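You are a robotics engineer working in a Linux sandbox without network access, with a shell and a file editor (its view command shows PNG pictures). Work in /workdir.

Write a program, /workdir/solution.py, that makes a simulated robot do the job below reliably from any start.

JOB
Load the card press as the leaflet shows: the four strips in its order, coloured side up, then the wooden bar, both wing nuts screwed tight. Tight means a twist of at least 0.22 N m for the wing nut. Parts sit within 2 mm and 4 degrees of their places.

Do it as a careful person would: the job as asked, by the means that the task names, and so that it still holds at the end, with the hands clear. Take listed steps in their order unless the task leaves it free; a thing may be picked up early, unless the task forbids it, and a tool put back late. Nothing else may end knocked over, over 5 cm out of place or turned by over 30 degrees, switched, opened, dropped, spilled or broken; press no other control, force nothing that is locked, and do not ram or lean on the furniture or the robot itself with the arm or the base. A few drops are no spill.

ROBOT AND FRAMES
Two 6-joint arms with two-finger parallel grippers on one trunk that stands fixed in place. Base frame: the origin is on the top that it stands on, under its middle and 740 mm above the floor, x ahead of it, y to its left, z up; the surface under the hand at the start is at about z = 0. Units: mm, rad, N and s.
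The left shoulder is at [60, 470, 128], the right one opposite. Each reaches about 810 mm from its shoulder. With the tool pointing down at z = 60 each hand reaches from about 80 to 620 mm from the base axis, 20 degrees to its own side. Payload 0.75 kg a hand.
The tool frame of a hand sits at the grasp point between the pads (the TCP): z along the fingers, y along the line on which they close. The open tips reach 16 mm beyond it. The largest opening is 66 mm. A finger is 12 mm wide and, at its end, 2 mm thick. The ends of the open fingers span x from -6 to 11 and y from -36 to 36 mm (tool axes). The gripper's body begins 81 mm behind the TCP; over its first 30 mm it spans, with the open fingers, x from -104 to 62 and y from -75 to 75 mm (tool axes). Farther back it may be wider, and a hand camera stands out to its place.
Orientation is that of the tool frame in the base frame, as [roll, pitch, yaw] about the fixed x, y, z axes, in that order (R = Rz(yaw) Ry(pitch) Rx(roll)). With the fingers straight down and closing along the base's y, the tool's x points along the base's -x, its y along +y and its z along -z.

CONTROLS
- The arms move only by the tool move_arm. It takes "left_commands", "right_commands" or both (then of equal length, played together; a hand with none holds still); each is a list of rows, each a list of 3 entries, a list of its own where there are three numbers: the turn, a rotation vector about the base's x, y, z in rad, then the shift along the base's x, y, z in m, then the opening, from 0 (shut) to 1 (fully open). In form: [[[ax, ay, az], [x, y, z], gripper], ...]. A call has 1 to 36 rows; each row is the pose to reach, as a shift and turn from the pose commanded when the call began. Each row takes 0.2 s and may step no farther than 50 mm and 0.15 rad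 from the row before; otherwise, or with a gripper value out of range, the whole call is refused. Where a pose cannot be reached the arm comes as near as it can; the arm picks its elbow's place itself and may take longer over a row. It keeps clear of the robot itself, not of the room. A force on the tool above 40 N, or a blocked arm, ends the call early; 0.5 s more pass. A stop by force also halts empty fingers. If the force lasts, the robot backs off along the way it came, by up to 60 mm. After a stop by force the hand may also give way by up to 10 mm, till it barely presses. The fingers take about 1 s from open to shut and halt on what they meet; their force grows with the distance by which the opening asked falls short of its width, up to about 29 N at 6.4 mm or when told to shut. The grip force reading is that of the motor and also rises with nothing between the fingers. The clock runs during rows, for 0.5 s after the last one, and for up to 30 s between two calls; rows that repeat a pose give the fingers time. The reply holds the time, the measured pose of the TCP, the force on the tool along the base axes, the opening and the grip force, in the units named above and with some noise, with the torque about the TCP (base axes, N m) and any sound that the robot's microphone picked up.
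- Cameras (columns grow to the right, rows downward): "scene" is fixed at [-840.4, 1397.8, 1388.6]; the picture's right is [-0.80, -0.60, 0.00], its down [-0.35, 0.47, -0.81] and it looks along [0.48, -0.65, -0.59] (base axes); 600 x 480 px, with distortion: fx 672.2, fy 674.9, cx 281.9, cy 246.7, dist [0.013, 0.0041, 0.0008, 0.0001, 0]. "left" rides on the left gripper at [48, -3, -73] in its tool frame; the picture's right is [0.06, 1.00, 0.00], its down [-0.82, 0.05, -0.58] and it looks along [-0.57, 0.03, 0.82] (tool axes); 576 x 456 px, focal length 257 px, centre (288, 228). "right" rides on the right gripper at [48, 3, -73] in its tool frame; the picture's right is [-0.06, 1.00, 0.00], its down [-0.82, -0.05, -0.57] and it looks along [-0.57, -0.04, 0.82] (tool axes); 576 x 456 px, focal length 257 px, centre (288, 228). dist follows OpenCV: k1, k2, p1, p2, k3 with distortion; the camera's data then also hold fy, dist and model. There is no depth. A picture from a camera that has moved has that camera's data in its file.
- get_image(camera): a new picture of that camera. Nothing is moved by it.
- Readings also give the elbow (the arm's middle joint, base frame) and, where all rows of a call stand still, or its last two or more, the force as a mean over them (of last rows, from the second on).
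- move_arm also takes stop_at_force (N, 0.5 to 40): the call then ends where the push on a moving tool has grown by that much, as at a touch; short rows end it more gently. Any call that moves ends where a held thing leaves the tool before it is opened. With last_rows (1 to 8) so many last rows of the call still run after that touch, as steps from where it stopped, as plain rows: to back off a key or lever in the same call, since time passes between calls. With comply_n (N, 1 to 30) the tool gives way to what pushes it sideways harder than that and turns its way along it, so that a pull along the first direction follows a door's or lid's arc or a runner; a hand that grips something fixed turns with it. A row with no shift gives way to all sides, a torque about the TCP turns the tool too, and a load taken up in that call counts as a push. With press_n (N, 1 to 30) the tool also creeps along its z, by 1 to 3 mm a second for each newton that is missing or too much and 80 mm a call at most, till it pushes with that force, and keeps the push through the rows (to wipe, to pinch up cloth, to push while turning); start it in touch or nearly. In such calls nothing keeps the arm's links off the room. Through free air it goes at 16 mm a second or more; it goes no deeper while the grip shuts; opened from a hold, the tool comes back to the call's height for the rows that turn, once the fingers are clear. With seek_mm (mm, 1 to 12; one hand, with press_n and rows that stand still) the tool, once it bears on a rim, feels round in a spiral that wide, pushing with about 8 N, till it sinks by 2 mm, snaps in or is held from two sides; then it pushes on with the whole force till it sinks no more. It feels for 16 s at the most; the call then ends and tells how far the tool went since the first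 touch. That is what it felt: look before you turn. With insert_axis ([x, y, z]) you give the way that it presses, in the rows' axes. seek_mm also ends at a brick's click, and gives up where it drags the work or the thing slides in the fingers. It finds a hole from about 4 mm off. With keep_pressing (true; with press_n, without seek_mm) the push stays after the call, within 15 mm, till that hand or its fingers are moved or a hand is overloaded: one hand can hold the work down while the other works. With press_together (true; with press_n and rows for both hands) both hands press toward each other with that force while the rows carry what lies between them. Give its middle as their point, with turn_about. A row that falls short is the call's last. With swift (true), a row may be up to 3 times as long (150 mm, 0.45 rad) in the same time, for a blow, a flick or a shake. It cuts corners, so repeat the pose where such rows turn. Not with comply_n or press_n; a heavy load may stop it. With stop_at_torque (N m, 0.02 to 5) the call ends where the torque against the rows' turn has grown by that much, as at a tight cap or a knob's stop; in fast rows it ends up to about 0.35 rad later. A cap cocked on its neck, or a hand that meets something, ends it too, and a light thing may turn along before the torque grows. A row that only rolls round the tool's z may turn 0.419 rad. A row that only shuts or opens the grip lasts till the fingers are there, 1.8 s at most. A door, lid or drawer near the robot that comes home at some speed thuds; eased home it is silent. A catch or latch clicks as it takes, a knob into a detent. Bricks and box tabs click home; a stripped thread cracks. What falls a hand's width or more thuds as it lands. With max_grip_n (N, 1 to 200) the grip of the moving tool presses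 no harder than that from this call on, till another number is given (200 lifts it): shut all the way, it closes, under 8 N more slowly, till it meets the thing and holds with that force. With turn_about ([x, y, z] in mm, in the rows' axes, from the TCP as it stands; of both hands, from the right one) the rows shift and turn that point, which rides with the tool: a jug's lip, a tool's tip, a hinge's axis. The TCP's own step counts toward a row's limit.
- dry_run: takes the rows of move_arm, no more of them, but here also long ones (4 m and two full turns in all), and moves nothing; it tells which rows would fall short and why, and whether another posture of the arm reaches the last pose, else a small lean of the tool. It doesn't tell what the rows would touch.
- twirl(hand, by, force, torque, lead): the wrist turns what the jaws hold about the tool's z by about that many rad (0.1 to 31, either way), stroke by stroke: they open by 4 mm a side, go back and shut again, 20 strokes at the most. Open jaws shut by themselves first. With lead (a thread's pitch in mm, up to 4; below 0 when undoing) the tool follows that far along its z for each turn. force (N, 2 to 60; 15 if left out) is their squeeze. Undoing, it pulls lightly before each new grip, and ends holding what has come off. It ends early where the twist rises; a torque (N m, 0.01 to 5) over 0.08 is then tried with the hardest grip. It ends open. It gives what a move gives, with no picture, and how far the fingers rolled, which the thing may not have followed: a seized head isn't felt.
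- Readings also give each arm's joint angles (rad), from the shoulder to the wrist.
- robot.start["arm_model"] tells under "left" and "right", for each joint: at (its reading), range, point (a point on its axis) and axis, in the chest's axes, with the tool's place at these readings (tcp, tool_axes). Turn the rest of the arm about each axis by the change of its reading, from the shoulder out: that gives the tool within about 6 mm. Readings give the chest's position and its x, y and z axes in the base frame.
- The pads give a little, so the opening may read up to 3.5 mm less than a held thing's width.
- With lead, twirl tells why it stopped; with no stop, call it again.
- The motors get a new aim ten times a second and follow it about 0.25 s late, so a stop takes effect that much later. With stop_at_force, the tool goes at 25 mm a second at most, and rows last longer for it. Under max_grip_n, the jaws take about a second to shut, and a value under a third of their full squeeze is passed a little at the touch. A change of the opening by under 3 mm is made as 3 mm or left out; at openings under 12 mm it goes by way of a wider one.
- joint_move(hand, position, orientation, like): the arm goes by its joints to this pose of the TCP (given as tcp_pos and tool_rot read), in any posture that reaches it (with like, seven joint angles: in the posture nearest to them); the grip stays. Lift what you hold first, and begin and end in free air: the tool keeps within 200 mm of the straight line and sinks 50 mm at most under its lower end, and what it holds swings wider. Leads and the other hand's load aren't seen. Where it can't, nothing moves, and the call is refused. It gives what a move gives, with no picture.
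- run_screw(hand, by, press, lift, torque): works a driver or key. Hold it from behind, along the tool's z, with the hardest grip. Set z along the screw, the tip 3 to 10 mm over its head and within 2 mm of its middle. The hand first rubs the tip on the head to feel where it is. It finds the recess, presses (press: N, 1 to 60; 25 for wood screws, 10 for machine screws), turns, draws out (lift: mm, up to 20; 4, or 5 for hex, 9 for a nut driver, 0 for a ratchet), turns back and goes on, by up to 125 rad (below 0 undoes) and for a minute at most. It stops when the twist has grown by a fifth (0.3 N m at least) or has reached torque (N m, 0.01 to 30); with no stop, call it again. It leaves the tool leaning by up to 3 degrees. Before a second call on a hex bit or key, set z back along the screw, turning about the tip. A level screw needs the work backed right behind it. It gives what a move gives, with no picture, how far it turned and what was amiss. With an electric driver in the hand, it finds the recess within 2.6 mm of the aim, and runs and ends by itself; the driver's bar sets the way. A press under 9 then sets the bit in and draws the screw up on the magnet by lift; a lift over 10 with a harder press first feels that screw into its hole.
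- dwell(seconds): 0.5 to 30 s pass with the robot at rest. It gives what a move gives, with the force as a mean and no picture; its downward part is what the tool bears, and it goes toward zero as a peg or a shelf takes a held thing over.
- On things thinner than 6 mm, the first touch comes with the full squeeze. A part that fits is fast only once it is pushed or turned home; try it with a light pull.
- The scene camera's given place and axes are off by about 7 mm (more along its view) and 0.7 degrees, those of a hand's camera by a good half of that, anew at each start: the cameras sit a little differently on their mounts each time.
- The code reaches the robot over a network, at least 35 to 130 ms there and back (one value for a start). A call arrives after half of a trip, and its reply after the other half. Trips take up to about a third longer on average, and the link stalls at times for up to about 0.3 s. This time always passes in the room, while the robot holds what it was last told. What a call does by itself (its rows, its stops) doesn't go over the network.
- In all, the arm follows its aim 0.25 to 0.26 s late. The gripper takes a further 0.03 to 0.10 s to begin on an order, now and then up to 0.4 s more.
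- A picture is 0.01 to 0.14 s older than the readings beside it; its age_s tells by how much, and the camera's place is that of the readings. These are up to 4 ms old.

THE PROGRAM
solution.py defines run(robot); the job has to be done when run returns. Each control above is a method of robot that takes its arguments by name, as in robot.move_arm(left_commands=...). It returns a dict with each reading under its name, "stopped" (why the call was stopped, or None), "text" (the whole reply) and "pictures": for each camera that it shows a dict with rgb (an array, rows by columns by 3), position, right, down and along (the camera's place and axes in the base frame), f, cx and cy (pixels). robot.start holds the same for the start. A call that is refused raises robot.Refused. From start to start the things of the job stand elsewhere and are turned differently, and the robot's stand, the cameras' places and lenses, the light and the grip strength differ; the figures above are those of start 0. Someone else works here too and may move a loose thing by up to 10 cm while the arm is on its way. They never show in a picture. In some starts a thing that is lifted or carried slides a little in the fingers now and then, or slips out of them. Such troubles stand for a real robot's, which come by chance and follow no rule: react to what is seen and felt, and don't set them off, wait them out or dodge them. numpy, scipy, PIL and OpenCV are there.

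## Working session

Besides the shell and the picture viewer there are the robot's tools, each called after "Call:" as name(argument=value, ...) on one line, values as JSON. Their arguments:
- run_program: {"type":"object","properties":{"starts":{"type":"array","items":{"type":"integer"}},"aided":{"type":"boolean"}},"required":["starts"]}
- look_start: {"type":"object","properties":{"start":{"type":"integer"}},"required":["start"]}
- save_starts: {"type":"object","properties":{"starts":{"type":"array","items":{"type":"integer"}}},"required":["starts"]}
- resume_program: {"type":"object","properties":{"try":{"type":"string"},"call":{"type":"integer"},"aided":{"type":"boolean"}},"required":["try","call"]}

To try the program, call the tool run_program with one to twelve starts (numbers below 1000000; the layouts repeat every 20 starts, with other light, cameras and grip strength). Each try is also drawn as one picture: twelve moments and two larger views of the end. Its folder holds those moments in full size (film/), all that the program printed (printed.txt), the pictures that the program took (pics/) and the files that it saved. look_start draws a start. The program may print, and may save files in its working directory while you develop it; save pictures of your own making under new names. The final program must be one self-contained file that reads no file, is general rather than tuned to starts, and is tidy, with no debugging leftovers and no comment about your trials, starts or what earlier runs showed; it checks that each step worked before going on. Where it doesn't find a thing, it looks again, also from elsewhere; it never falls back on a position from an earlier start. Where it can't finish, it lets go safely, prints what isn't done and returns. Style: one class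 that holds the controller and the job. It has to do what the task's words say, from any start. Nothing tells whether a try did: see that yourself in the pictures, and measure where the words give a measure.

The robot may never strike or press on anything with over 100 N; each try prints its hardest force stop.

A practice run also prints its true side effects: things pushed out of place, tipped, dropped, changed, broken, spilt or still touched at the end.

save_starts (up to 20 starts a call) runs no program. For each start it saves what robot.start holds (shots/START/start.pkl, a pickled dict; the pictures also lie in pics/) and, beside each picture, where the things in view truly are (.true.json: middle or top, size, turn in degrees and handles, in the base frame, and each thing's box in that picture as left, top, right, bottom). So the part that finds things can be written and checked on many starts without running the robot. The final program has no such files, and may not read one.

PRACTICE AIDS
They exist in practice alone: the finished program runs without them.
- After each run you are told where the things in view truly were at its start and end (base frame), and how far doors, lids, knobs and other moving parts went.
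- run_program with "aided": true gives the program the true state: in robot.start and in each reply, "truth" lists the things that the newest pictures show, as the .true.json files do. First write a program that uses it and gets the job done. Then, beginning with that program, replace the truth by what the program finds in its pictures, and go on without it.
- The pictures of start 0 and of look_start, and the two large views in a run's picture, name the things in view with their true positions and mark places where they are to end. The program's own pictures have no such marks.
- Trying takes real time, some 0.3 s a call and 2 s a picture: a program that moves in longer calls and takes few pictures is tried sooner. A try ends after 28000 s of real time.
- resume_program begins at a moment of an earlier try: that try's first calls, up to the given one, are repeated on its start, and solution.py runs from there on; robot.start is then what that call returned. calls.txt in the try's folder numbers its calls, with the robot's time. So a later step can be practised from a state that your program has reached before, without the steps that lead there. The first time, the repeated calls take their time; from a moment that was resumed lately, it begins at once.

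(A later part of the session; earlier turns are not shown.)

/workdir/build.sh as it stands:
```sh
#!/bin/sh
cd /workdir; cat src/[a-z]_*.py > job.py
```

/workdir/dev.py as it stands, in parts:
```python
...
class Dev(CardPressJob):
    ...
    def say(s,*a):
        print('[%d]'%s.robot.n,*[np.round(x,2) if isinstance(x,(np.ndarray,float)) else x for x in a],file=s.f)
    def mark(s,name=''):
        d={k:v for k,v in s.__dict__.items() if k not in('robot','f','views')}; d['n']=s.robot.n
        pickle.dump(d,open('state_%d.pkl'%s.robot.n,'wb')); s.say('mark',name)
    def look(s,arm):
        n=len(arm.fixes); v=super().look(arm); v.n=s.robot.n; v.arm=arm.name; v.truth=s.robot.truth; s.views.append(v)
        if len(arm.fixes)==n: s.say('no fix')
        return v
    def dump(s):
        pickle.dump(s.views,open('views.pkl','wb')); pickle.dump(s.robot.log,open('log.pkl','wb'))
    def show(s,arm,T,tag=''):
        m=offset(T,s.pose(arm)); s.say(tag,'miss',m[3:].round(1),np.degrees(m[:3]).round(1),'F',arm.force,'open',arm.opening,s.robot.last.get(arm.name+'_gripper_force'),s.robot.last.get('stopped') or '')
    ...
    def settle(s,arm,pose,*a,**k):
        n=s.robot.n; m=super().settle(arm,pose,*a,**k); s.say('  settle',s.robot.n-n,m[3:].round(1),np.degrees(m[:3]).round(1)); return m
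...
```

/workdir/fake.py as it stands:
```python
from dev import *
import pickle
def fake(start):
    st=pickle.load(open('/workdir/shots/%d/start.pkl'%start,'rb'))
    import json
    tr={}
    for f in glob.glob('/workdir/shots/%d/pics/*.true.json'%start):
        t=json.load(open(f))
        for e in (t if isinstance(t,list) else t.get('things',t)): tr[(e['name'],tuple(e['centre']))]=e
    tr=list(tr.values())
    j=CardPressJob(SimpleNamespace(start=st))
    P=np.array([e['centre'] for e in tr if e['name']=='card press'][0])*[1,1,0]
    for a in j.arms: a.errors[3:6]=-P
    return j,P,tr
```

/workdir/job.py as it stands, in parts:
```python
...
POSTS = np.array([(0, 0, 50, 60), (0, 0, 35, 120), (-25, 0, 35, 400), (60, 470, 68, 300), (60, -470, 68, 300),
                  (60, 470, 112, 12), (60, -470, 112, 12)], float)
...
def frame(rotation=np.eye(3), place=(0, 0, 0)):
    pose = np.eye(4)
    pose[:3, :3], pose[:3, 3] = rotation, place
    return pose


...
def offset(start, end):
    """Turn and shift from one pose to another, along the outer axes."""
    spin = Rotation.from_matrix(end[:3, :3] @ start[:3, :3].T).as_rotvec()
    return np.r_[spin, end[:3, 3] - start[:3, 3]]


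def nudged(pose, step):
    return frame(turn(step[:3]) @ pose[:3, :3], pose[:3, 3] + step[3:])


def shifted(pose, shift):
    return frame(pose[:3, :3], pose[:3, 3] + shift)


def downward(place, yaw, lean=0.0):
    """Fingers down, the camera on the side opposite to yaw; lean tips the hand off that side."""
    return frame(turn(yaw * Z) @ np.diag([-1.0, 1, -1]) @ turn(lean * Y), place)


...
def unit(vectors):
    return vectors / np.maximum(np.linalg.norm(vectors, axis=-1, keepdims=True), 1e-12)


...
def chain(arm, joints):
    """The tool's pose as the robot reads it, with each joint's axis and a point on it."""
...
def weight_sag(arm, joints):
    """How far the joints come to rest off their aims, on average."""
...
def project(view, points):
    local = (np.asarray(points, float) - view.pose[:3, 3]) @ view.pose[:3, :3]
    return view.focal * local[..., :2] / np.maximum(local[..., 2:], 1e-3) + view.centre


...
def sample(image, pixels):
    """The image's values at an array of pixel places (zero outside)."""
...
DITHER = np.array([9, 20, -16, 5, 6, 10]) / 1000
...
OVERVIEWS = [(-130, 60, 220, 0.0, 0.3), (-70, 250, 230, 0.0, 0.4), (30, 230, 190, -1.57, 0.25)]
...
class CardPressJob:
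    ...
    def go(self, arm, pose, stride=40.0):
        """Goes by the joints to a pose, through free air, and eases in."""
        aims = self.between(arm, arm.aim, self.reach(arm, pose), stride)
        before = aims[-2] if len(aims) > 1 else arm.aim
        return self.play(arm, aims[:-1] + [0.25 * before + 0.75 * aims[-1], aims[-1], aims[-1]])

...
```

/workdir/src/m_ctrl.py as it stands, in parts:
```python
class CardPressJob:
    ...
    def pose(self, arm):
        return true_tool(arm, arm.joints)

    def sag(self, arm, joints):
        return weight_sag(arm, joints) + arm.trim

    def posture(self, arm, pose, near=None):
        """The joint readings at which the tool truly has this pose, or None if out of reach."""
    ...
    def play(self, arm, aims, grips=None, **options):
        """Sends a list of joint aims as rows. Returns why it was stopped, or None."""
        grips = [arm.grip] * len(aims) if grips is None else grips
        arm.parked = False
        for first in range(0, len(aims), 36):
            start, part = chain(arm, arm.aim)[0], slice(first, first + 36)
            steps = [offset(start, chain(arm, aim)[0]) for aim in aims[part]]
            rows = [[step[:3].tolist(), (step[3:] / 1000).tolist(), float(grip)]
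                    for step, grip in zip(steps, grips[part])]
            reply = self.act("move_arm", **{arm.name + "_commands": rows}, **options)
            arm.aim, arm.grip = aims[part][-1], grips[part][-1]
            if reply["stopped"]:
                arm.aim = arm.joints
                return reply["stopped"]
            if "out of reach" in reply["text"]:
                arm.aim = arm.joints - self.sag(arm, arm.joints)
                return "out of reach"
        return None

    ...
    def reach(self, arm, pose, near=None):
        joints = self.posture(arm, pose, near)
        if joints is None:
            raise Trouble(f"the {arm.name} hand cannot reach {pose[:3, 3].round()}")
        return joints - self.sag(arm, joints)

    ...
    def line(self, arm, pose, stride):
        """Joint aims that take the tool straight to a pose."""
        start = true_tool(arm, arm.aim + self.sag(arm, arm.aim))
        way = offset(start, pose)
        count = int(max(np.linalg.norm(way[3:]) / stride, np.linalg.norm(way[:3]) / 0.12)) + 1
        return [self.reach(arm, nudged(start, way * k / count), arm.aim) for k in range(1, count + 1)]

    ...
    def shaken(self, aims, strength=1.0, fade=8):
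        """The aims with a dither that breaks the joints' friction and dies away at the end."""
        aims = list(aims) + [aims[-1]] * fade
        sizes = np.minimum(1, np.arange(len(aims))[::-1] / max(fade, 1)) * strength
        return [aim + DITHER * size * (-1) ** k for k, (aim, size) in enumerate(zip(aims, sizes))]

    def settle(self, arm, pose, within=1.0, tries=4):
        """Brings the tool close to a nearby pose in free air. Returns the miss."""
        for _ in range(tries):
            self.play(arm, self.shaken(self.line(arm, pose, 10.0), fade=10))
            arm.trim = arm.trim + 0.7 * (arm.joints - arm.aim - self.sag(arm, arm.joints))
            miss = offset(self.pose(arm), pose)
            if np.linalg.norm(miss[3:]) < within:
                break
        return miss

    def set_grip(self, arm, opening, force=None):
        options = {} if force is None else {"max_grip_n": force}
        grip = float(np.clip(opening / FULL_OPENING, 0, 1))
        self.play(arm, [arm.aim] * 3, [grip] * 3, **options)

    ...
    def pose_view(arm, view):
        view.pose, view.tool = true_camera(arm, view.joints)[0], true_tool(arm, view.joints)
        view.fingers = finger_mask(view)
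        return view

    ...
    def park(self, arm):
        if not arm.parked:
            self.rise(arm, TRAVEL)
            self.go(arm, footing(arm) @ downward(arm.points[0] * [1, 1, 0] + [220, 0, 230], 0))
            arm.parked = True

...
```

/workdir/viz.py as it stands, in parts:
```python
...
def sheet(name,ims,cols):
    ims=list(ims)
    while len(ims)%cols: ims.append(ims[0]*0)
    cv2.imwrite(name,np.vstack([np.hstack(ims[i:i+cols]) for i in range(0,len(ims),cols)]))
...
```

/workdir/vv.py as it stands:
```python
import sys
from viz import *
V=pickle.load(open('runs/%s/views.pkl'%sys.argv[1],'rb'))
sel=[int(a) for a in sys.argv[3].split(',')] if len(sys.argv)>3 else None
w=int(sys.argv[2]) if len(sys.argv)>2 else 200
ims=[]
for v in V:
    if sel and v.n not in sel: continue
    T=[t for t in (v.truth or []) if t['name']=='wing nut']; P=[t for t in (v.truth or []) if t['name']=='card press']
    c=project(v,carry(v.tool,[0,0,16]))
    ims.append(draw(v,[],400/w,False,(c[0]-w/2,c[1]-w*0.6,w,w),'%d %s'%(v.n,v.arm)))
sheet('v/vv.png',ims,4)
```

```bash
cd /workdir; cat runs/018_start12/dev.txt; python vv.py 018_start12 160
```

```text
[261] down 0 miss [0.  0.1 0.2] [ 0. -0. -0.] F [ 0.4  0.  -0.9] open 14.7 32.9 
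[261] [ 0.25 -0.58  0.3  -0.36 -0.74  0.58]
[262] [([340.0, -84.0, 88.0], 1.0, 0, [77.0, 98.0])]
[263] down -3 miss [-0.7 -0.1 -1.1] [ 0.2  0.1 -0. ] F [0.3 0.  0. ] open 14.7 33.0 
[263] [-0.22 -5.11  1.87  3.09  0.78 -0.63]
[264] [([339.0, -85.0, 86.0], 1.0, 0, [76.0, 97.0])]
[265] down -6 miss [-0.5 -0.3 -3.8] [ 0.2 -0.1  0.1] F [-1.3 -0.9 -3. ] open 14.7 33.1 
[265] [ 0.03 -6.1   2.36  1.    0.57 -1.65]
[266] [([339.0, -85.0, 83.0], 1.0, 0, [73.0, 94.0])]
[266] mark 
[267] turn miss [-0.6 -0.5 -4. ] [  0.2   0.1 -59.1] F [-2.3 -1.6 -3.8] open 14.7 33.1 
[267] [ 0.03 -0.14  0.07] [  1.88   3.18   3.65  -0.12  21.74 -13.99]
[268] [([339.0, -85.0, 83.0], -58.0, 0, [73.0, 93.0])]
[269] turn miss [-0.7 -0.4 -4.1] [   0.1    0.1 -119.2] F [-1.5 -1.8 -2.2] open 14.7 33.3 
[269] [ 0.02 -0.15  0.09] [  2.66   4.01   2.84  -0.83  22.66 -10.89]
[270] [([339.0, -85.0, 83.0], -118.0, 0, [73.0, 93.0])]
[271] turn miss [-0.9 -0.3 -4.4] [   0.1    0.2 -179.1] F [-1.8 -1.4 -4.5] open 14.7 32.6 
[271] [ 0.05 -0.08  0.11] [  3.19   4.21   3.57  -0.93  21.2  -12.79]
[272] [([339.0, -85.0, 83.0], -178.0, 0, [73.0, 93.0])]
[273] turn miss [-0.8 -0.2 -4.6] [ -0.   -0.1 120.9] F [ 0.7  0.3 -4.4] open 14.7 32.9 
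[273] [ 0.   -0.08  0.07] [  2.99   4.67   3.37  -0.8   20.66 -12.86]
[274] [([339.0, -85.0, 83.0], 122.0, 0, [72.0, 93.0])]
[274] mark 
[275] open miss [-0.8 -0.1 -4.5] [  0.1  -0.1 120.7] F [-0.4 -0.4  0.3] open 49.7 0.1 
[276] [([339.0, -85.0, 83.0], 122.0, 0, [72.0, 93.0])]
```

View /workdir/v/vv.png

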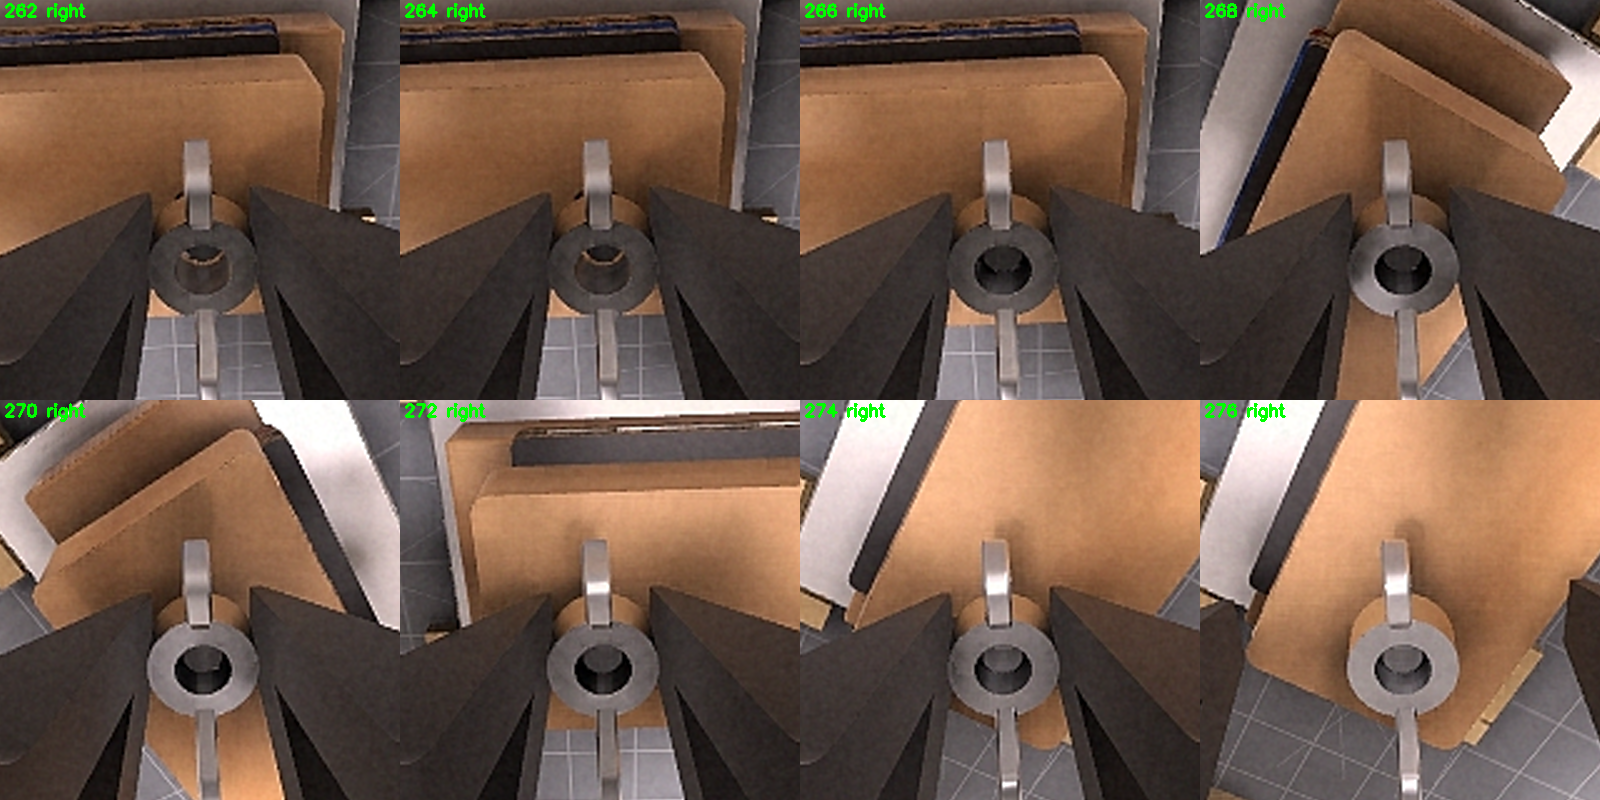

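```bash
cd /workdir; cat > solution.py <<'E'
import sys; sys.path.insert(0,'/workdir')
from dev import *
from viz import nutfmt
def run(robot):
    j=Dev(robot,'/workdir/runs/018_start12/state_274.pkl')
    try:
        L,a=j.left,j.right; T=j.T
        tr=lambda:j.say([(t['centre'],t['yaw'],t['tilt'],t['foot_top_z']) for t in j.robot.truth if t['name']=='wing nut'][:1])
        e6=np.eye(6)[5]
        j.say(a.joints)
        def roll(by,step=0.4,**o):
            n=int(abs(by)/step)+1
            return j.play(a,[a.aim+e6*by*i/n for i in range(1,n+1)],**o)
        for k in range(16):
            j.set_grip(a,50); roll(-np.pi)
            P=shifted(j.pose(a),0*Z); P[:3,3]=T[:3,3]*[1,1,0]+(T[2,3]-2.5-0.5*k)*Z
            j.play(a,j.shaken(j.line(a,P,1),fade=4))
            j.set_grip(a,0,200); j.show(a,T,'grip')
            st=roll(np.pi,0.3,stop_at_torque=0.2); j.show(a,T,'turn'); j.say(a.torque,(a.joints-a.aim)*1000,a.joints[5])
            if k%3==0 or st: j.look(a); tr()
            if st: break
        j.mark()
        for k in range(12):
            roll(0.05); j.show(a,T,'tight'); j.say(a.torque,(a.joints-a.aim)*1000,a.joints[5]*1000)
        j.look(a); tr(); j.mark()
        j.set_grip(a,50); j.show(a,T,'open'); j.look(a); tr()
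    finally: j.dump()
E
```

```text
(no output)
```

Call:
resume_program(try="018_start12", call=274, aided=true)

```text
start 12: the program ran to its end; ended at 675 s after 75 calls; force stops 0; side effects: none; picture: runs/019_start12/film.png
truly, at the start (base frame, mm): card strip middle [324.0, -245.0, 20.0], turned -90.0 degrees; card strip middle [414.0, 235.0, 20.0], turned -90.0 degrees; card strip middle [324.0, 235.0, 20.0], turned -90.0 degrees; card strip middle [414.0, -245.0, 20.0], turned -90.0 degrees; press bar middle [158.0, 207.0, 16.0], turned 29.0 degrees; wing nut middle [196.0, -138.0, 16.0], turned -71.0 degrees; wing nut middle [249.0, -331.0, 16.0], turned 150.0 degrees; card press middle [339.0, -5.0, 43.0], turned -90.0 degrees; press board middle [319.0, -5.0, 9.0], turned -90.0 degrees; leaflet middle [589.0, -17.0, 133.0], turned -91.0 degrees
truly, at the end (base frame, mm): card strip middle [339.0, -5.0, 37.0], turned -90.0 degrees; card strip middle [339.0, -4.0, 40.0], turned -90.0 degrees; card strip middle [340.0, -4.0, 43.0], turned -90.0 degrees; card strip middle [339.0, -4.0, 46.0], turned -90.0 degrees; press bar middle [339.0, -4.0, 57.0], turned 90.0 degrees; wing nut middle [339.0, -85.0, 76.0], turned -27.0 degrees; wing nut middle [251.0, -332.0, 16.0], turned 150.0 degrees; card press middle [339.0, -5.0, 43.0], turned -90.0 degrees; press board middle [319.0, -5.0, 9.0], turned -90.0 degrees; leaflet middle [589.0, -17.0, 133.0], turned -91.0 degrees
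```

```bash
cd /workdir; cut -c1-210 runs/019_start12/dev.txt; python vv.py 019_start12 160
```

```text
[274] [ 0.97  0.45  1.41 -0.02  1.24  1.95]
[278] grip miss [-0.4 -0.6 -3.8] [  0.    0.1 -60.6] F [-0.8  0.8 -0.7] open 14.7 32.8 
[279] turn miss [-1.4 -0.1 -4.3] [  0.3   0.  120.1] F [ 0.6  1.6 -0.5] open 14.7 32.8 
[279] [0.05 0.   0.06] [  2.63  11.15   3.88   2.54  19.55 -10.76] 1.97
[280] [([339.0, -85.0, 82.0], -57.0, 0, [72.0, 92.0])]
[284] grip miss [-1.4 -0.  -2.7] [  0.    0.3 -61. ] F [0.8 1.4 1.2] open 14.7 33.4 
[285] turn miss [-0.9 -0.5 -3.2] [  0.2   0.  119.7] F [ 0.1  0.4 -0.3] open 14.7 32.7 
[285] [ 0.01 -0.09  0.07] [  2.98   7.63   4.06  -2.06  20.44 -11.87] 1.97
[289] grip miss [-0.9 -0.2 -3. ] [ -0.2   0.3 -61.9] F [0.3 0.  0.4] open 14.7 32.9 
[290] turn miss [-0.9 -0.3 -3.6] [  0.3   0.1 118.8] F [0.  0.7 0.4] open 14.7 32.6 
[290] [0.05 0.02 0.06] [  2.38   7.65   3.57   0.13  20.26 -14.41] 1.99
[294] grip miss [-1.1  0.2 -2.8] [ -0.1   0.6 -62.6] F [1.2 3.2 0.3] open 14.7 33.0 
[295] turn miss [-1.  -0.3 -3.2] [  0.5   0.3 118.3] F [ 0.4  0.9 -0.1] open 13.6 32.7 
[295] [ 0.03 -0.03  0.06] [  3.22   5.99   3.37  -1.28  21.06 -11.63] 1.99
[296] [([339.0, -85.0, 80.0], 141.0, 0, [70.0, 90.0])]
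[300] grip miss [-0.8 -0.5 -2.7] [ -0.3   0.6 -63.3] F [-2.3 -2.   0.2] open 13.6 32.6 
[301] turn miss [-0.9 -0.4 -3.2] [  0.6   0.4 117.3] F [ 0.6 -1.1  0.5] open 13.6 32.4 
[301] [ 0.14 -0.06  0.06] [  2.44   6.07   1.44  -0.36  24.02 -10.66] 2.01
[305] grip miss [-1.3  0.2 -5.4] [ -0.    0.7 -64.1] F [-0.1  0.9 -0.4] open 14.0 32.9 
[306] turn miss [-1.1 -0.9 -5.8] [  0.5   0.3 116.6] F [ 0.  -0.1 -0.1] open 14.0 32.7 
[306] [ 0.1  -0.14  0.1 ] [  2.71   8.36   4.99  -1.7   20.75 -10.59] 2.02
[310] grip miss [-1.2  0.2 -4.2] [ -0.2   0.6 -64.8] F [-0.2  0.1  1.5] open 14.0 33.2 
[311] turn miss [-0.6 -0.6 -4.8] [  0.4   0.4 116.1] F [-1.2 -1.8  1.1] open 14.0 33.0 
[311] [-0.01 -0.06  0.09] [  2.55   7.45   1.3   -2.34  24.01 -13.82] 2.03
[312] [([339.0, -85.0, 78.0], -40.0, 0, [68.0, 88.0])]
[316] grip miss [-1.4  0.3 -5.5] [ -0.    0.8 -65.7] F [ 0.4  0.8 -0.5] open 14.0 33.4 
[317] turn miss [-1.  -0.9 -6.2] [  0.8   0.2 114.9] F [ 0.6 -0.1 -1. ] open 14.0 33.0 
[317] [ 0.07 -0.06  0.06] [  1.57   7.96   3.46   0.85  22.92 -11.07] 2.05
[321] grip miss [-1.1 -0.2 -5.7] [ -0.1   0.9 -66.2] F [-1.4 -2.2 -0.5] open 13.6 33.0 
[322] turn miss [-0.9 -0.8 -6.2] [  1.    0.  114.4] F [-1.7 -1.5  0. ] open 13.6 32.9 
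[322] [ 0.18 -0.06  0.06] [ 1.62  6.72  3.96  0.64 22.01 -8.99] 2.06
[326] grip miss [-1.4  0.4 -7.5] [  0.3   1.2 -67.2] F [0.6 2.  0.1] open 14.0 33.1 
[327] turn miss [-0.7 -1.4 -7.7] [  1.1  -0.  113. ] F [-0.7 -0.3  0.6] open 14.0 33.1 
[327] [ 0.   -0.03  0.05] [ 1.07  9.62  2.56 -1.01 25.29 -1.17] 2.08
[328] [([339.0, -85.0, 76.0], 137.0, 0, [66.0, 87.0])]
[332] grip miss [-1.3  0.4 -6.9] [  0.3   1.5 -68.2] F [ 0.   0.7 -0.7] open 14.0 32.9 
[333] STOPPED stopped in row 10 (right hand): the torque grew by the amount asked; the commanded pose is now the measured one
[333] TEXT ['stopped in row 10 (right hand): the torque grew by the amount asked; the commanded pose is now the measured one']
[333] turn miss [-0.7 -0.8 -7.3] [  1.2  -0.7 144.9] F [-0.4 -0.2  2.4] open 14.0 32.7 stopped in row 10 (right hand): the torque grew by the amount asked; the commanded pose is now the measured one
[333] [-0.05  0.06 -0.01] [0. 0. 0. 0. 0. 0.] 1.52
[334] [([339.0, -85.0, 76.0], -9.0, 0, [66.0, 86.0])]
[334] mark 
[335] tight miss [-0.7 -0.8 -7.4] [  1.1  -0.7 143.8] F [-0.1  0.3  2.1] open 14.0 33.2 
[335] [-0.09  0.09  0.32] [  0.21  -0.23   0.57  -0.52  -0.96 -29.32] 1541.15
[336] tight miss [-0.5 -0.8 -7.4] [  1.1  -0.7 141. ] F [1.4 1.8 1.8] open 14.3 32.7 
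[336] [-0.05  0.06  0.31] [ -0.1   -0.3    0.86  -0.5   -1.62 -31.96] 1588.51
[337] tight miss [-0.4 -0.9 -7.5] [  1.   -0.6 138.2] F [ 0.  -2.1  2. ] open 14.3 33.0 
[337] [-0.06  0.05  0.32] [  0.54  -0.29   0.88  -2.84  -1.5  -31.77] 1638.7
[338] tight miss [-0.3 -1.2 -7.5] [  0.9  -0.5 135.4] F [ 0.6 -2.2  3.2] open 14.7 33.2 
[338] [0.06 0.05 0.28] [  0.5   -0.49   1.22  -4.28  -1.23 -31.05] 1689.42
[339] tight miss [ 0.1 -1.3 -7.4] [  0.8  -0.4 132.4] F [-0.3 -2.9  1.5] open 14.7 33.1 
[339] [0.16 0.05 0.37] [  0.42  -0.05   0.07  -5.88  -0.19 -29.84] 1740.63
[340] tight miss [-0.  -1.5 -7.4] [  0.8  -0.3 129.5] F [-0.8 -2.6  2. ] open 15.0 32.9 
[340] [ 0.14 -0.01  0.4 ] [  0.35  -0.09   0.27  -5.85   0.72 -27.86] 1792.6
[341] tight miss [-0.1 -1.7 -7.4] [  0.5  -0.2 126.6] F [-1.6 -3.5 -0.3] open 15.0 33.1 
[341] [0.2  0.01 0.43] [  2.42  -0.05   0.33 -11.31   1.17 -23.48] 1846.99
[342] tight miss [-0.1 -1.6 -7.3] [  0.2  -0.1 123.7] F [-1.  -3.1 -0.3] open 15.0 33.3 
[342] [ 0.21 -0.01  0.47] [  4.03  -0.23   0.21 -14.86   1.57 -21.64] 1898.83
[343] tight miss [-0.2 -1.8 -7.3] [  0.1  -0.1 121.1] F [-1.8 -3.8 -0.8] open 15.0 32.9 
[343] [ 0.19 -0.02  0.54] [  4.41  -0.34   0.43 -16.     1.88 -25.76] 1944.71
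[344] tight miss [-0.3 -1.9 -7.3] [  0.1  -0.  118.4] F [-2.3 -4.2 -0.1] open 15.0 32.7 
[344] [0.21 0.   0.55] [  4.9   -0.2    0.07 -16.85   3.18 -27.38] 1993.09
[345] tight miss [-0.4 -1.9 -7.3] [ -0.1   0.1 115.5] F [-1.4 -4.3  0.9] open 15.0 33.0 
[345] [ 0.21 -0.02  0.61] [  6.03   0.1   -0.49 -19.43   4.59 -24.91] 2045.56
[346] tight miss [-0.4 -2.2 -7.3] [ -0.2   0.2 113. ] F [-0.7 -3.6  0. ] open 15.0 33.7 
[346] [0.19 0.03 0.63] [  6.67   0.71  -1.2  -21.99   6.22 -29.72] 2090.75
[347] [([339.0, -85.0, 76.0], -26.0, 0, [66.0, 86.0])]
[347] mark 
[348] open miss [-0.4 -2.  -7.2] [ -0.2   0.2 111.7] F [-1.1 -2.8 -0.2] open 50.0 0.1 
[349] [([339.0, -85.0, 76.0], -27.0, 0, [66.0, 86.0])]
```

View /workdir/v/vv.png

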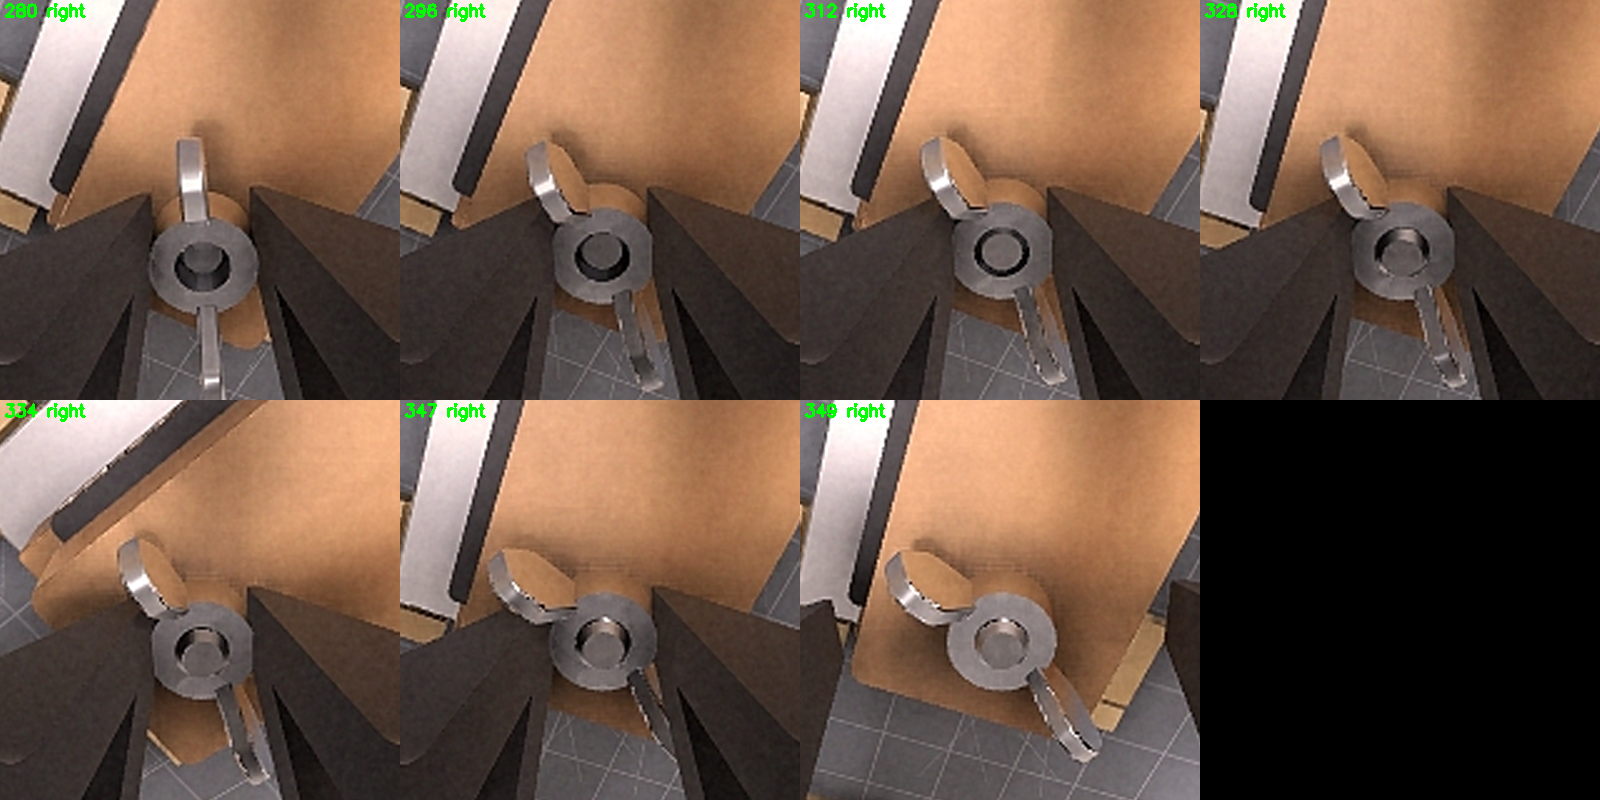

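```bash
cd /workdir; cat > solution.py <<'E'
import sys; sys.path.insert(0,'/workdir')
from dev import *
def run(robot):
    j=Dev(robot); rng=np.random.default_rng(1); out=[]
    try:
        j.park(j.left); j.park(j.right)
        for a,pl in ((j.right,[339,-85,150]),(j.left,[200,240,110])):
            P=downward(pl,a.side*-1.0); j.go(a,P)
            for strength,fade,hold in ((1,10,1),(1.5,10,1),(2,10,1),(2,16,1),(3,16,1),(1,16,2),(1.5,16,2)):
                for k in range(8):
                    tgt=j.reach(a,shifted(P,rng.uniform(-3,3,3)),a.aim)
                    n=fade+1
                    sizes=np.minimum(1,np.arange(n)[::-1]/fade)*strength
                    j.play(a,[tgt+DITHER*s*(-1)**(i//hold) for i,s in enumerate(sizes)])
                    dev=a.joints-a.aim-weight_sag(a,a.aim)
                    out.append((a.name,strength,fade,hold,dev,offset(chain(a,a.aim+weight_sag(a,a.aim))[0],chain(a,a.joints)[0])))
            # dead band: slow ramps both ways
            for sgn in (1,-1,1,-1):
                q=a.aim.copy(); j.play(a,[q+sgn*0.06*np.ones(6)*i/12 for i in range(1,13)]); j.say(a.name,'ramp',sgn,(a.joints-a.aim-weight_sag(a,a.aim))*1000)
            j.park(a)
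        a=j.right; P=downward([300,-300,60],0); j.go(a,P); j.settle(a,P,1,1); a.trim[:]=0
        j.say('before',(a.joints-a.aim-weight_sag(a,a.aim))*1000,weight_sag(a,a.aim)*1000)
        q=a.aim.copy(); j.play(a,[q+np.eye(6)[5]*0.3*i for i in range(1,6)],stop_at_torque=0.02)
        j.say('stopped',(a.joints-a.aim)*1000)
        for k in range(2):
            j.play(a,j.shaken([a.aim],2,12)); j.say('after',(a.joints-a.aim)*1000)
        j.go(a,shifted(P,[0,100,100])); j.play(a,j.shaken([a.aim],2,12)); j.say('far',(a.joints-a.aim)*1000,weight_sag(a,a.aim)*1000)
    finally: pickle.dump(out,open('out.pkl','wb')); j.dump()
E
```

```text
(no output)
```

Call:
run_program(starts=[12,3,7], aided=true)

```text
start 12: the program ran to its end; ended at 458 s after 134 calls; force stops 0; side effects: none; picture: runs/020_start12/film.png
truly, at the start (base frame, mm): card strip middle [324.0, -245.0, 20.0], turned -90.0 degrees; card strip middle [414.0, 235.0, 20.0], turned -90.0 degrees; card strip middle [324.0, 235.0, 20.0], turned -90.0 degrees; card strip middle [414.0, -245.0, 20.0], turned -90.0 degrees; press bar middle [158.0, 207.0, 16.0], turned 29.0 degrees; wing nut middle [196.0, -138.0, 16.0], turned -71.0 degrees; wing nut middle [249.0, -331.0, 16.0], turned 150.0 degrees; card press middle [339.0, -5.0, 43.0], turned -90.0 degrees; press board middle [319.0, -5.0, 9.0], turned -90.0 degrees; leaflet middle [589.0, -17.0, 133.0], turned -91.0 degrees
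truly, at the end (base frame, mm): card strip middle [324.0, -245.0, 20.0], turned -90.0 degrees; card strip middle [414.0, 235.0, 20.0], turned -90.0 degrees; card strip middle [324.0, 235.0, 20.0], turned -90.0 degrees; card strip middle [414.0, -245.0, 20.0], turned -90.0 degrees; press bar middle [158.0, 207.0, 16.0], turned 29.0 degrees; wing nut middle [196.0, -138.0, 16.0], turned -71.0 degrees; wing nut middle [249.0, -331.0, 16.0], turned 150.0 degrees; card press middle [339.0, -5.0, 43.0], turned -90.0 degrees; press board middle [319.0, -5.0, 9.0], turned -90.0 degrees; leaflet middle [589.0, -17.0, 133.0], turned -91.0 degrees

start 3: the program ran to its end; ended at 454 s after 134 calls; force stops 0; side effects: none; picture: runs/020_start3/film.png
truly, at the start (base frame, mm): card strip middle [324.0, -245.0, 20.0], turned -90.0 degrees; card strip middle [414.0, 235.0, 20.0], turned -90.0 degrees; card strip middle [324.0, 235.0, 20.0], turned -90.0 degrees; card strip middle [414.0, -245.0, 20.0], turned -90.0 degrees; press bar middle [171.0, 221.0, 17.0], turned 161.0 degrees; wing nut middle [186.0, -166.0, 16.0], turned 160.0 degrees; wing nut middle [159.0, -280.0, 9.0], turned -151.0 degrees; card press middle [339.0, -5.0, 43.0], turned -90.0 degrees; press board middle [319.0, -5.0, 9.0], turned -90.0 degrees; leaflet middle [589.0, -5.0, 133.0], turned -90.0 degrees
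truly, at the end (base frame, mm): card strip middle [324.0, -245.0, 20.0], turned -90.0 degrees; card strip middle [414.0, 235.0, 20.0], turned -90.0 degrees; card strip middle [324.0, 235.0, 20.0], turned -90.0 degrees; card strip middle [414.0, -245.0, 20.0], turned -90.0 degrees; press bar middle [171.0, 221.0, 17.0], turned 161.0 degrees; wing nut middle [186.0, -166.0, 16.0], turned 160.0 degrees; wing nut middle [159.0, -280.0, 9.0], turned -151.0 degrees; card press middle [339.0, -5.0, 43.0], turned -90.0 degrees; press board middle [319.0, -5.0, 9.0], turned -90.0 degrees; leaflet middle [589.0, -5.0, 133.0], turned -90.0 degrees

start 7: the program ran to its end; ended at 456 s after 134 calls; force stops 0; side effects: none; picture: runs/020_start7/film.png
truly, at the start (base frame, mm): card strip middle [324.0, -245.0, 20.0], turned -90.0 degrees; card strip middle [414.0, 235.0, 20.0], turned -90.0 degrees; card strip middle [324.0, 235.0, 20.0], turned -90.0 degrees; card strip middle [414.0, -245.0, 20.0], turned -90.0 degrees; press bar middle [200.0, 235.0, 17.0], turned -56.0 degrees; wing nut middle [211.0, -173.0, 16.0], turned 36.0 degrees; wing nut middle [99.0, -285.0, 8.0], turned 35.0 degrees; card press middle [339.0, -5.0, 43.0], turned -90.0 degrees; press board middle [319.0, -5.0, 9.0], turned -90.0 degrees; leaflet middle [595.0, -29.0, 133.0], turned -89.0 degrees
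truly, at the end (base frame, mm): card strip middle [324.0, -245.0, 20.0], turned -90.0 degrees; card strip middle [414.0, 235.0, 20.0], turned -90.0 degrees; card strip middle [324.0, 235.0, 20.0], turned -90.0 degrees; card strip middle [414.0, -245.0, 20.0], turned -90.0 degrees; press bar middle [200.0, 235.0, 17.0], turned -56.0 degrees; wing nut middle [211.0, -173.0, 16.0], turned 36.0 degrees; wing nut middle [99.0, -285.0, 8.0], turned 35.0 degrees; card press middle [339.0, -5.0, 43.0], turned -90.0 degrees; press board middle [319.0, -5.0, 9.0], turned -90.0 degrees; leaflet middle [595.0, -29.0, 133.0], turned -89.0 degrees
```

```bash
cd /workdir; cat > t2.py <<'E'
import pickle,glob,numpy as np,sys
np.set_printoptions(suppress=True,linewidth=200,precision=1)
for d in sorted(glob.glob('runs/%s_*'%sys.argv[1])):
    out=pickle.load(open(d+'/out.pkl','rb')); print(d)
    keys=[]
    for o in out:
        if o[:4] not in keys: keys.append(o[:4])
    for k in keys:
        D=np.array([o[4] for o in out if o[:4]==k])*1000; C=np.array([o[5][3:] for o in out if o[:4]==k])
        print(k,'mean',D.mean(0),'sd',D.std(0),'cart sd',C.std(0))
    print(open(d+'/dev.txt').read())
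E
python t2.py 020
```

```text
runs/020_start12
('right', 1, 10, 1) mean [ 1.2  0.4  8.4 -1.2 -4.5  2. ] sd [1.4 3.5 2.8 0.8 3.4 1.9] cart sd [0.8 0.9 1.2]
('right', 1.5, 10, 1) mean [ 0.8 -1.3  7.2 -0.3 -2.9  0. ] sd [0.7 2.6 4.5 0.5 3.3 1.1] cart sd [0.7 0.7 1. ]
('right', 2, 10, 1) mean [ 0.7 -2.   8.2 -0.  -5.9  0.6] sd [1.  2.4 3.2 1.3 3.  1.5] cart sd [0.7 0.9 0.8]
('right', 2, 16, 1) mean [ 0.5 -2.6  7.9 -0.6 -2.7 -0. ] sd [1.2 2.1 3.5 1.  4.  2. ] cart sd [0.5 0.4 0.8]
('right', 3, 16, 1) mean [ 1.2 -4.3 10.  -1.1 -3.4  1.8] sd [1.3 1.8 3.4 1.7 3.5 1.5] cart sd [0.8 0.4 0.9]
('right', 1, 16, 2) mean [ 0.6 -3.3  9.6 -0.7 -3.3 -0.2] sd [0.6 2.1 2.  0.9 2.  1.8] cart sd [0.4 0.5 0.9]
('right', 1.5, 16, 2) mean [ 0.4 -3.4 10.4 -0.7 -2.2  0.9] sd [1.2 1.5 2.2 1.3 1.9 1.2] cart sd [0.7 0.4 0.9]
('left', 1, 10, 1) mean [  5.  -12.5  12.5  -3.6   1.7   6.8] sd [1.3 0.9 0.9 1.3 1.9 1.6] cart sd [0.3 0.6 0.2]
('left', 1.5, 10, 1) mean [  5.4 -12.7  14.5  -4.1   0.9   6.8] sd [1.7 2.2 0.6 1.9 0.8 2.5] cart sd [0.5 0.3 0.5]
('left', 2, 10, 1) mean [  5.8 -14.5  14.   -3.6   1.7   8.3] sd [2.5 2.1 1.3 0.6 1.6 1.9] cart sd [0.8 0.3 0.5]
('left', 2, 16, 1) mean [  4.5 -13.6  15.2  -2.9   1.2   5. ] sd [2.1 2.  1.6 1.9 2.  3.3] cart sd [0.6 0.4 0.7]
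('left', 3, 16, 1) mean [  5.  -14.   14.6  -3.1   1.5   5.9] sd [1.6 1.  1.6 1.7 2.1 3.1] cart sd [0.6 0.3 0.5]
('left', 1, 16, 2) mean [  4.9 -12.9  12.5  -1.9   1.9   5.1] sd [1.3 1.  1.6 0.8 1.2 2.6] cart sd [0.4 0.3 0.3]
('left', 1.5, 16, 2) mean [  5.  -13.9  14.3  -1.7   0.4   4.9] sd [1.1 1.5 1.6 0.6 2.1 2.1] cart sd [0.5 0.6 0.6]
[60] right ramp 1 [ -0.94 -16.83   3.73  -6.35  -6.96  -1.3 ]
[61] right ramp -1 [ 3.18 12.22 14.53  2.91 -2.5   5.59]
[62] right ramp 1 [ -3.41 -18.53   7.97  -6.    -8.85  -2.1 ]
[63] right ramp -1 [ 5.88 10.07 19.55  1.23 -5.95  7.01]
[122] left ramp 1 [ -0.49 -25.18   5.31  -6.47   4.81   3.91]
[123] left ramp -1 [12.95 -6.82 21.6  -1.45  4.31 14.87]
[124] left ramp 1 [  0.64 -19.98  10.03  -1.77  -2.76   1.95]
[125] left ramp -1 [ 7.68 -5.56 18.31 -0.43  2.48  7.53]
[129]   settle 1 [ 1.6  1.1 -1.2] [-0.1  0.   0. ]
[129] before [-0.72 -9.35  6.2   1.3   1.21 -0.93] [  0.     5.72 -10.66   0.    27.2    0.  ]
[130] stopped [ -1.28  -4.15  -3.67   0.9   28.11 -15.6 ]
[131] after [ -2.05 -13.1    4.15   0.57  29.38  -1.39]
[132] after [ -0.33 -11.81   3.16   1.12  30.31  -0.18]
[134] far [ 0.46  2.23 -1.21 -0.76 24.47  0.52] [  0.     7.57 -12.66   0.    27.2    0.  ]

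runs/020_start3
('right', 1, 10, 1) mean [ 2.8 -5.7 18.4 -2.5 -7.   4.8] sd [1.9 2.9 2.9 1.8 2.3 1.5] cart sd [0.8 0.8 1.2]
('right', 1.5, 10, 1) mean [ 2.6 -5.5 17.  -1.7 -8.4  2.4] sd [0.5 2.4 3.2 1.5 2.6 1. ] cart sd [0.7 0.5 0.9]
('right', 2, 10, 1) mean [ 1.7 -7.8 19.2 -1.5 -8.1  2.4] sd [1.1 1.6 2.7 1.8 2.4 2.1] cart sd [0.7 0.8 0.8]
('right', 2, 16, 1) mean [ 2.  -9.7 20.5 -2.5 -8.4  3.5] sd [0.9 2.5 3.1 1.6 1.7 1.5] cart sd [0.7 0.5 0.9]
('right', 3, 16, 1) mean [ 1.9 -9.6 20.6 -2.2 -8.2  3.5] sd [0.6 3.8 4.5 1.  1.6 1.2] cart sd [0.5 1.  0.8]
('right', 1, 16, 2) mean [ 1.6 -7.3 17.4 -2.2 -6.2  4. ] sd [1.5 2.  2.5 1.4 3.1 1.3] cart sd [0.6 0.7 0.5]
('right', 1.5, 16, 2) mean [ 1.2 -9.8 20.1 -1.7 -7.7  2. ] sd [1.2 2.  3.1 1.  2.6 2.1] cart sd [0.8 0.7 0.6]
('left', 1, 10, 1) mean [ 4.2 -8.2  7.6 -2.   2.8  5. ] sd [1.1 1.3 4.2 0.2 1.2 1.2] cart sd [0.8 0.9 1. ]
('left', 1.5, 10, 1) mean [ 3.8 -7.9  7.8 -3.   2.3  4.9] sd [1.  2.3 3.7 1.2 2.2 2.1] cart sd [0.5 0.9 0.6]
('left', 2, 10, 1) mean [ 3.2 -6.9  8.4 -2.   2.   4.2] sd [1.4 1.8 2.3 0.3 1.4 1.3] cart sd [0.4 0.6 0.7]
('left', 2, 16, 1) mean [ 2.4 -9.7  9.8 -1.7  3.   3.2] sd [2.4 2.2 1.6 0.7 1.9 1.8] cart sd [0.7 0.5 0.5]
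('left', 3, 16, 1) mean [  4.5 -10.5  11.5  -2.1   1.9   5.1] sd [1.4 1.2 1.7 1.4 1.5 1.7] cart sd [0.6 0.5 0.3]
('left', 1, 16, 2) mean [ 3.3 -8.8  9.4 -0.7  3.1  4.3] sd [1.5 1.1 1.4 1.9 1.7 1.7] cart sd [0.5 0.5 0.3]
('left', 1.5, 16, 2) mean [ 3.3 -9.2  9.4 -0.5  2.9  5.2] sd [1.2 2.1 1.2 1.5 2.1 2. ] cart sd [0.4 0.3 0.4]
[60] right ramp 1 [ -3.58 -20.91  12.61  -5.59 -13.97  -3.91]
[61] right ramp -1 [ 9.14  1.9  29.78 -1.34 -6.69 12.21]
[62] right ramp 1 [ -2.57 -22.35  11.43  -6.37 -11.53  -2.32]
[63] right ramp -1 [ 4.12  7.01 21.92  2.03 -4.59  8.04]
[122] left ramp 1 [ -2.8  -19.28  -0.22  -4.04   0.58   1.11]
[123] left ramp -1 [12.69 -0.2  16.32 -3.29  1.44 12.44]
[124] left ramp 1 [ -3.59 -19.13   4.    -4.05  -0.38  -1.3 ]
[125] left ramp -1 [ 4.52  0.27 17.63  0.52  4.4   1.09]
[129]   settle 1 [ 2.7  2.1 -1.9] [-0.1  0.2 -0. ]
[129] before [ -0.26 -17.06  12.33  -0.68  -0.34  -0.31] [  0.     5.71 -10.66   0.    27.2    0.  ]
[130] stopped [  0.17 -11.27   2.48   0.03  25.54  -7.7 ]
[131] after [ -3.26 -12.66   6.09   3.19  22.49  -4.31]
[132] after [ -5.4  -16.89  10.54   2.86  28.46  -4.79]
[134] far [ 0.92  2.15 -2.86  1.44 24.54 -1.64] [  0.     7.56 -12.66   0.    27.2    0.  ]

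runs/020_start7
('right', 1, 10, 1) mean [ 1.5 -1.2  9.3 -2.3 -1.9  1.5] sd [1.4 3.5 2.3 1.5 3.2 1.7] cart sd [0.7 0.7 1.1]
('right', 1.5, 10, 1) mean [ 1.  -1.2  8.4 -3.4 -2.5  1. ] sd [0.9 1.1 2.1 0.4 2.9 1.3] cart sd [0.4 0.6 0.6]
('right', 2, 10, 1) mean [ 2.2 -1.8  7.8 -3.2 -1.3  2.2] sd [0.7 1.6 2.1 1.1 2.2 1.2] cart sd [0.4 0.5 0.5]
('right', 2, 16, 1) mean [ 1.7 -2.6  9.3 -2.5 -2.3  2.6] sd [0.9 1.2 1.6 1.  1.9 1.9] cart sd [0.3 0.5 0.3]
('right', 3, 16, 1) mean [ 1.8 -4.5  9.8 -1.9 -1.9  1.7] sd [0.7 1.8 2.4 1.6 2.5 1.5] cart sd [0.4 0.6 0.5]
('right', 1, 16, 2) mean [ 0.7 -4.7 10.2 -1.4 -1.2  1.7] sd [0.7 1.5 1.9 2.4 1.2 2. ] cart sd [0.2 0.5 0.5]
('right', 1.5, 16, 2) mean [ 0.7 -3.4  8.6 -0.9 -1.8  2.1] sd [0.5 0.9 1.5 2.1 1.6 2. ] cart sd [0.4 0.3 0.3]
('left', 1, 10, 1) mean [  4.8 -11.3  11.7  -3.3   2.1   6.5] sd [1.4 1.  1.6 1.9 1.1 1.8] cart sd [0.4 0.6 0.5]
('left', 1.5, 10, 1) mean [  4.5 -11.5  12.9  -2.7   1.7   6.8] sd [0.9 0.8 0.8 0.9 1.5 1.9] cart sd [0.3 0.3 0.2]
('left', 2, 10, 1) mean [  4.4 -12.3  12.7  -2.8   2.1   6.3] sd [1.3 0.9 0.6 0.6 1.9 2.3] cart sd [0.3 0.4 0.2]
('left', 2, 16, 1) mean [  4.7 -12.5  13.5  -2.9   1.2   7.1] sd [1.3 1.1 0.7 0.7 2.2 1.3] cart sd [0.4 0.2 0.3]
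('left', 3, 16, 1) mean [  4.8 -11.9  13.4  -3.    2.8   6.8] sd [1.3 1.3 1.4 0.7 2.2 1.7] cart sd [0.4 0.7 0.3]
('left', 1, 16, 2) mean [  4.2 -11.5  11.6  -2.2   1.3   5.9] sd [0.2 1.3 1.5 1.1 1.4 1.1] cart sd [0.3 0.4 0.3]
('left', 1.5, 16, 2) mean [  3.9 -11.3  11.1  -1.3   1.8   4.9] sd [1.7 1.8 1.6 1.5 2.1 2.9] cart sd [0.2 0.5 0.5]
[60] right ramp 1 [ -4.85 -18.86   7.42  -0.99  -7.33  -3.81]
[61] right ramp -1 [ 5.88 13.26 12.59  1.89  0.36 10.06]
[62] right ramp 1 [ -1.92 -15.35   2.73  -6.84  -2.65  -5.61]
[63] right ramp -1 [ 4.37 12.78 13.96  5.73  0.73  9.14]
[122] left ramp 1 [ -4.65 -20.19   4.1   -1.19   0.46   0.5 ]
[123] left ramp -1 [ 8.15 -4.82 19.58  0.7   3.06  7.72]
[124] left ramp 1 [  2.47 -20.36   4.51  -4.95   4.15   4.25]
[125] left ramp -1 [ 9.1  -5.14 20.7  -3.03  1.7   8.45]
[129]   settle 1 [ 2.1  1.9 -2. ] [-0.1  0.2  0.1]
[129] before [ -1.04 -14.63   9.05  -0.11   1.9    0.82] [  0.     5.72 -10.66   0.    27.2    0.  ]
[130] stopped [-1.31 -8.89 -1.62 -0.57 29.13 -5.18]
[131] after [ -1.48 -12.94   3.23   0.11  30.26   0.54]
[132] after [-1.48 -9.3   2.47 -0.13 29.84 -4.39]
[134] far [-0.58  3.31 -5.23  2.43 31.41  1.2 ] [  0.     7.57 -12.66   0.    27.2    0.  ]
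```

```bash
cd /workdir; python - <<'E'
import pickle,numpy as np
from job import *
np.set_printoptions(suppress=True,precision=1,linewidth=200)
L=pickle.load(open('runs/012_start12/log.pkl','rb'))
P=lambda r:frame(Rotation.from_euler('xyz',r['right_tool_rot']).as_matrix(),r['right_tcp_pos'])
cmd=None
for n,name,kw,r in L:
    if name!='move_arm' or 'right_commands' not in kw: continue
    if cmd is not None:
        row=kw['right_commands'][-1]; cmd=nudged(cmd,np.r_[row[0],np.array(row[1])*1000])
        print(n,offset(cmd,P(r))*[1000,1000,1000,1,1,1])
    if r['stopped']: cmd=P(r); print(n,'stop')
E
```

```text
219 stop
222 [ 1.4 -1.4  0.   0.   0.   0. ]
225 [ 17.5   8.1  36.8 -14.3  10.5   8.9]
228 [-7.3 10.  -3.  -1.3 -1.5 -4.9]
```

```bash
cd /workdir; python - <<'E'
p='src/m_ctrl.py'; s=open(p).read()
s=s.replace('''            if reply["stopped"]:
                arm.aim = arm.joints
                return reply["stopped"]
            if "out of reach" in reply["text"]:
                arm.aim = arm.joints - self.sag(arm, arm.joints)
                return "out of reach"
''','''            if reply["stopped"] or "out of reach" in reply["text"]:
                arm.aim = arm.joints - self.sag(arm, arm.joints)
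                return reply["stopped"] or "out of reach"
''')
s=s.replace('''        for _ in range(tries):
            self.play(arm, self.shaken(self.line(arm, pose, 10.0), fade=10))
            arm.trim = arm.trim + 0.7 * (arm.joints - arm.aim - self.sag(arm, arm.joints))
''','''        for done in range(tries):
            self.play(arm, self.shaken(self.line(arm, pose, 10.0), 1.6, 12))
            arm.trim = arm.trim + (arm.joints - arm.aim - self.sag(arm, arm.joints)) * 0.9 / (1 + done / 2)
''')
open(p,'w').write(s)
E
./build.sh
cat > t3.py <<'E'
from fake import *
from viz import sheet
import sys
CANDS=eval(sys.argv[1]) if len(sys.argv)>1 else OVERVIEWS
ims=[]
for st in (12,4,13,6,19,14):
    j,P,tr=fake(st); cover=np.zeros((120,200))
    G=np.mgrid[-50:550:5,-500:500:5,12:13].reshape(3,-1).T-P
    for a in j.arms:
        for x,y,z,yaw,lean in CANDS:
            for closer in (0,30,60):
                pose=downward([x,a.side*(y+closer),z-closer/2],a.side*yaw,lean)
                q=j.posture(a,pose)
                if q is not None: break
            else: print(st,a.name,(x,y),'unreachable'); continue
            v=SimpleNamespace(rgb=np.zeros((456,576,3),np.uint8),focal=257,centre=np.array([287.5,227.5]),joints=q,opening=66); j.pose_view(a,v)
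            px=project(v,G); ok=(px>15).all(1)&(px<2*v.centre-15).all(1)&(sample(cv2.dilate(v.fingers,np.ones((25,25))),px)==0)&(unit(G-v.pose[:3,3])[:,2]<-0.6)
            cover+=ok.reshape(120,200)
    im=cv2.applyColorMap(np.clip(cover*60,0,255).astype(np.uint8),cv2.COLORMAP_HOT); im=cv2.resize(im,None,fx=3,fy=3,interpolation=0)
    f=lambda x,y:(int((y+500)/5*3),int((x+50)/5*3))
    cv2.rectangle(im,f(P[0]-170,P[1]-350),f(P[0]+130,P[1]+350),(255,0,0),1); cv2.rectangle(im,f(P[0]-40,P[1]-115),f(P[0]+40,P[1]+115),(255,0,0),1)
    for x,y,r,h in POSTS: cv2.circle(im,f(x,y),int(r*.6),(0,255,0),1)
    ims.append(im[::-1,::-1].copy())
sheet('v/cover.png',ims,3)
E
python t3.py
```

```text
(no output)
```

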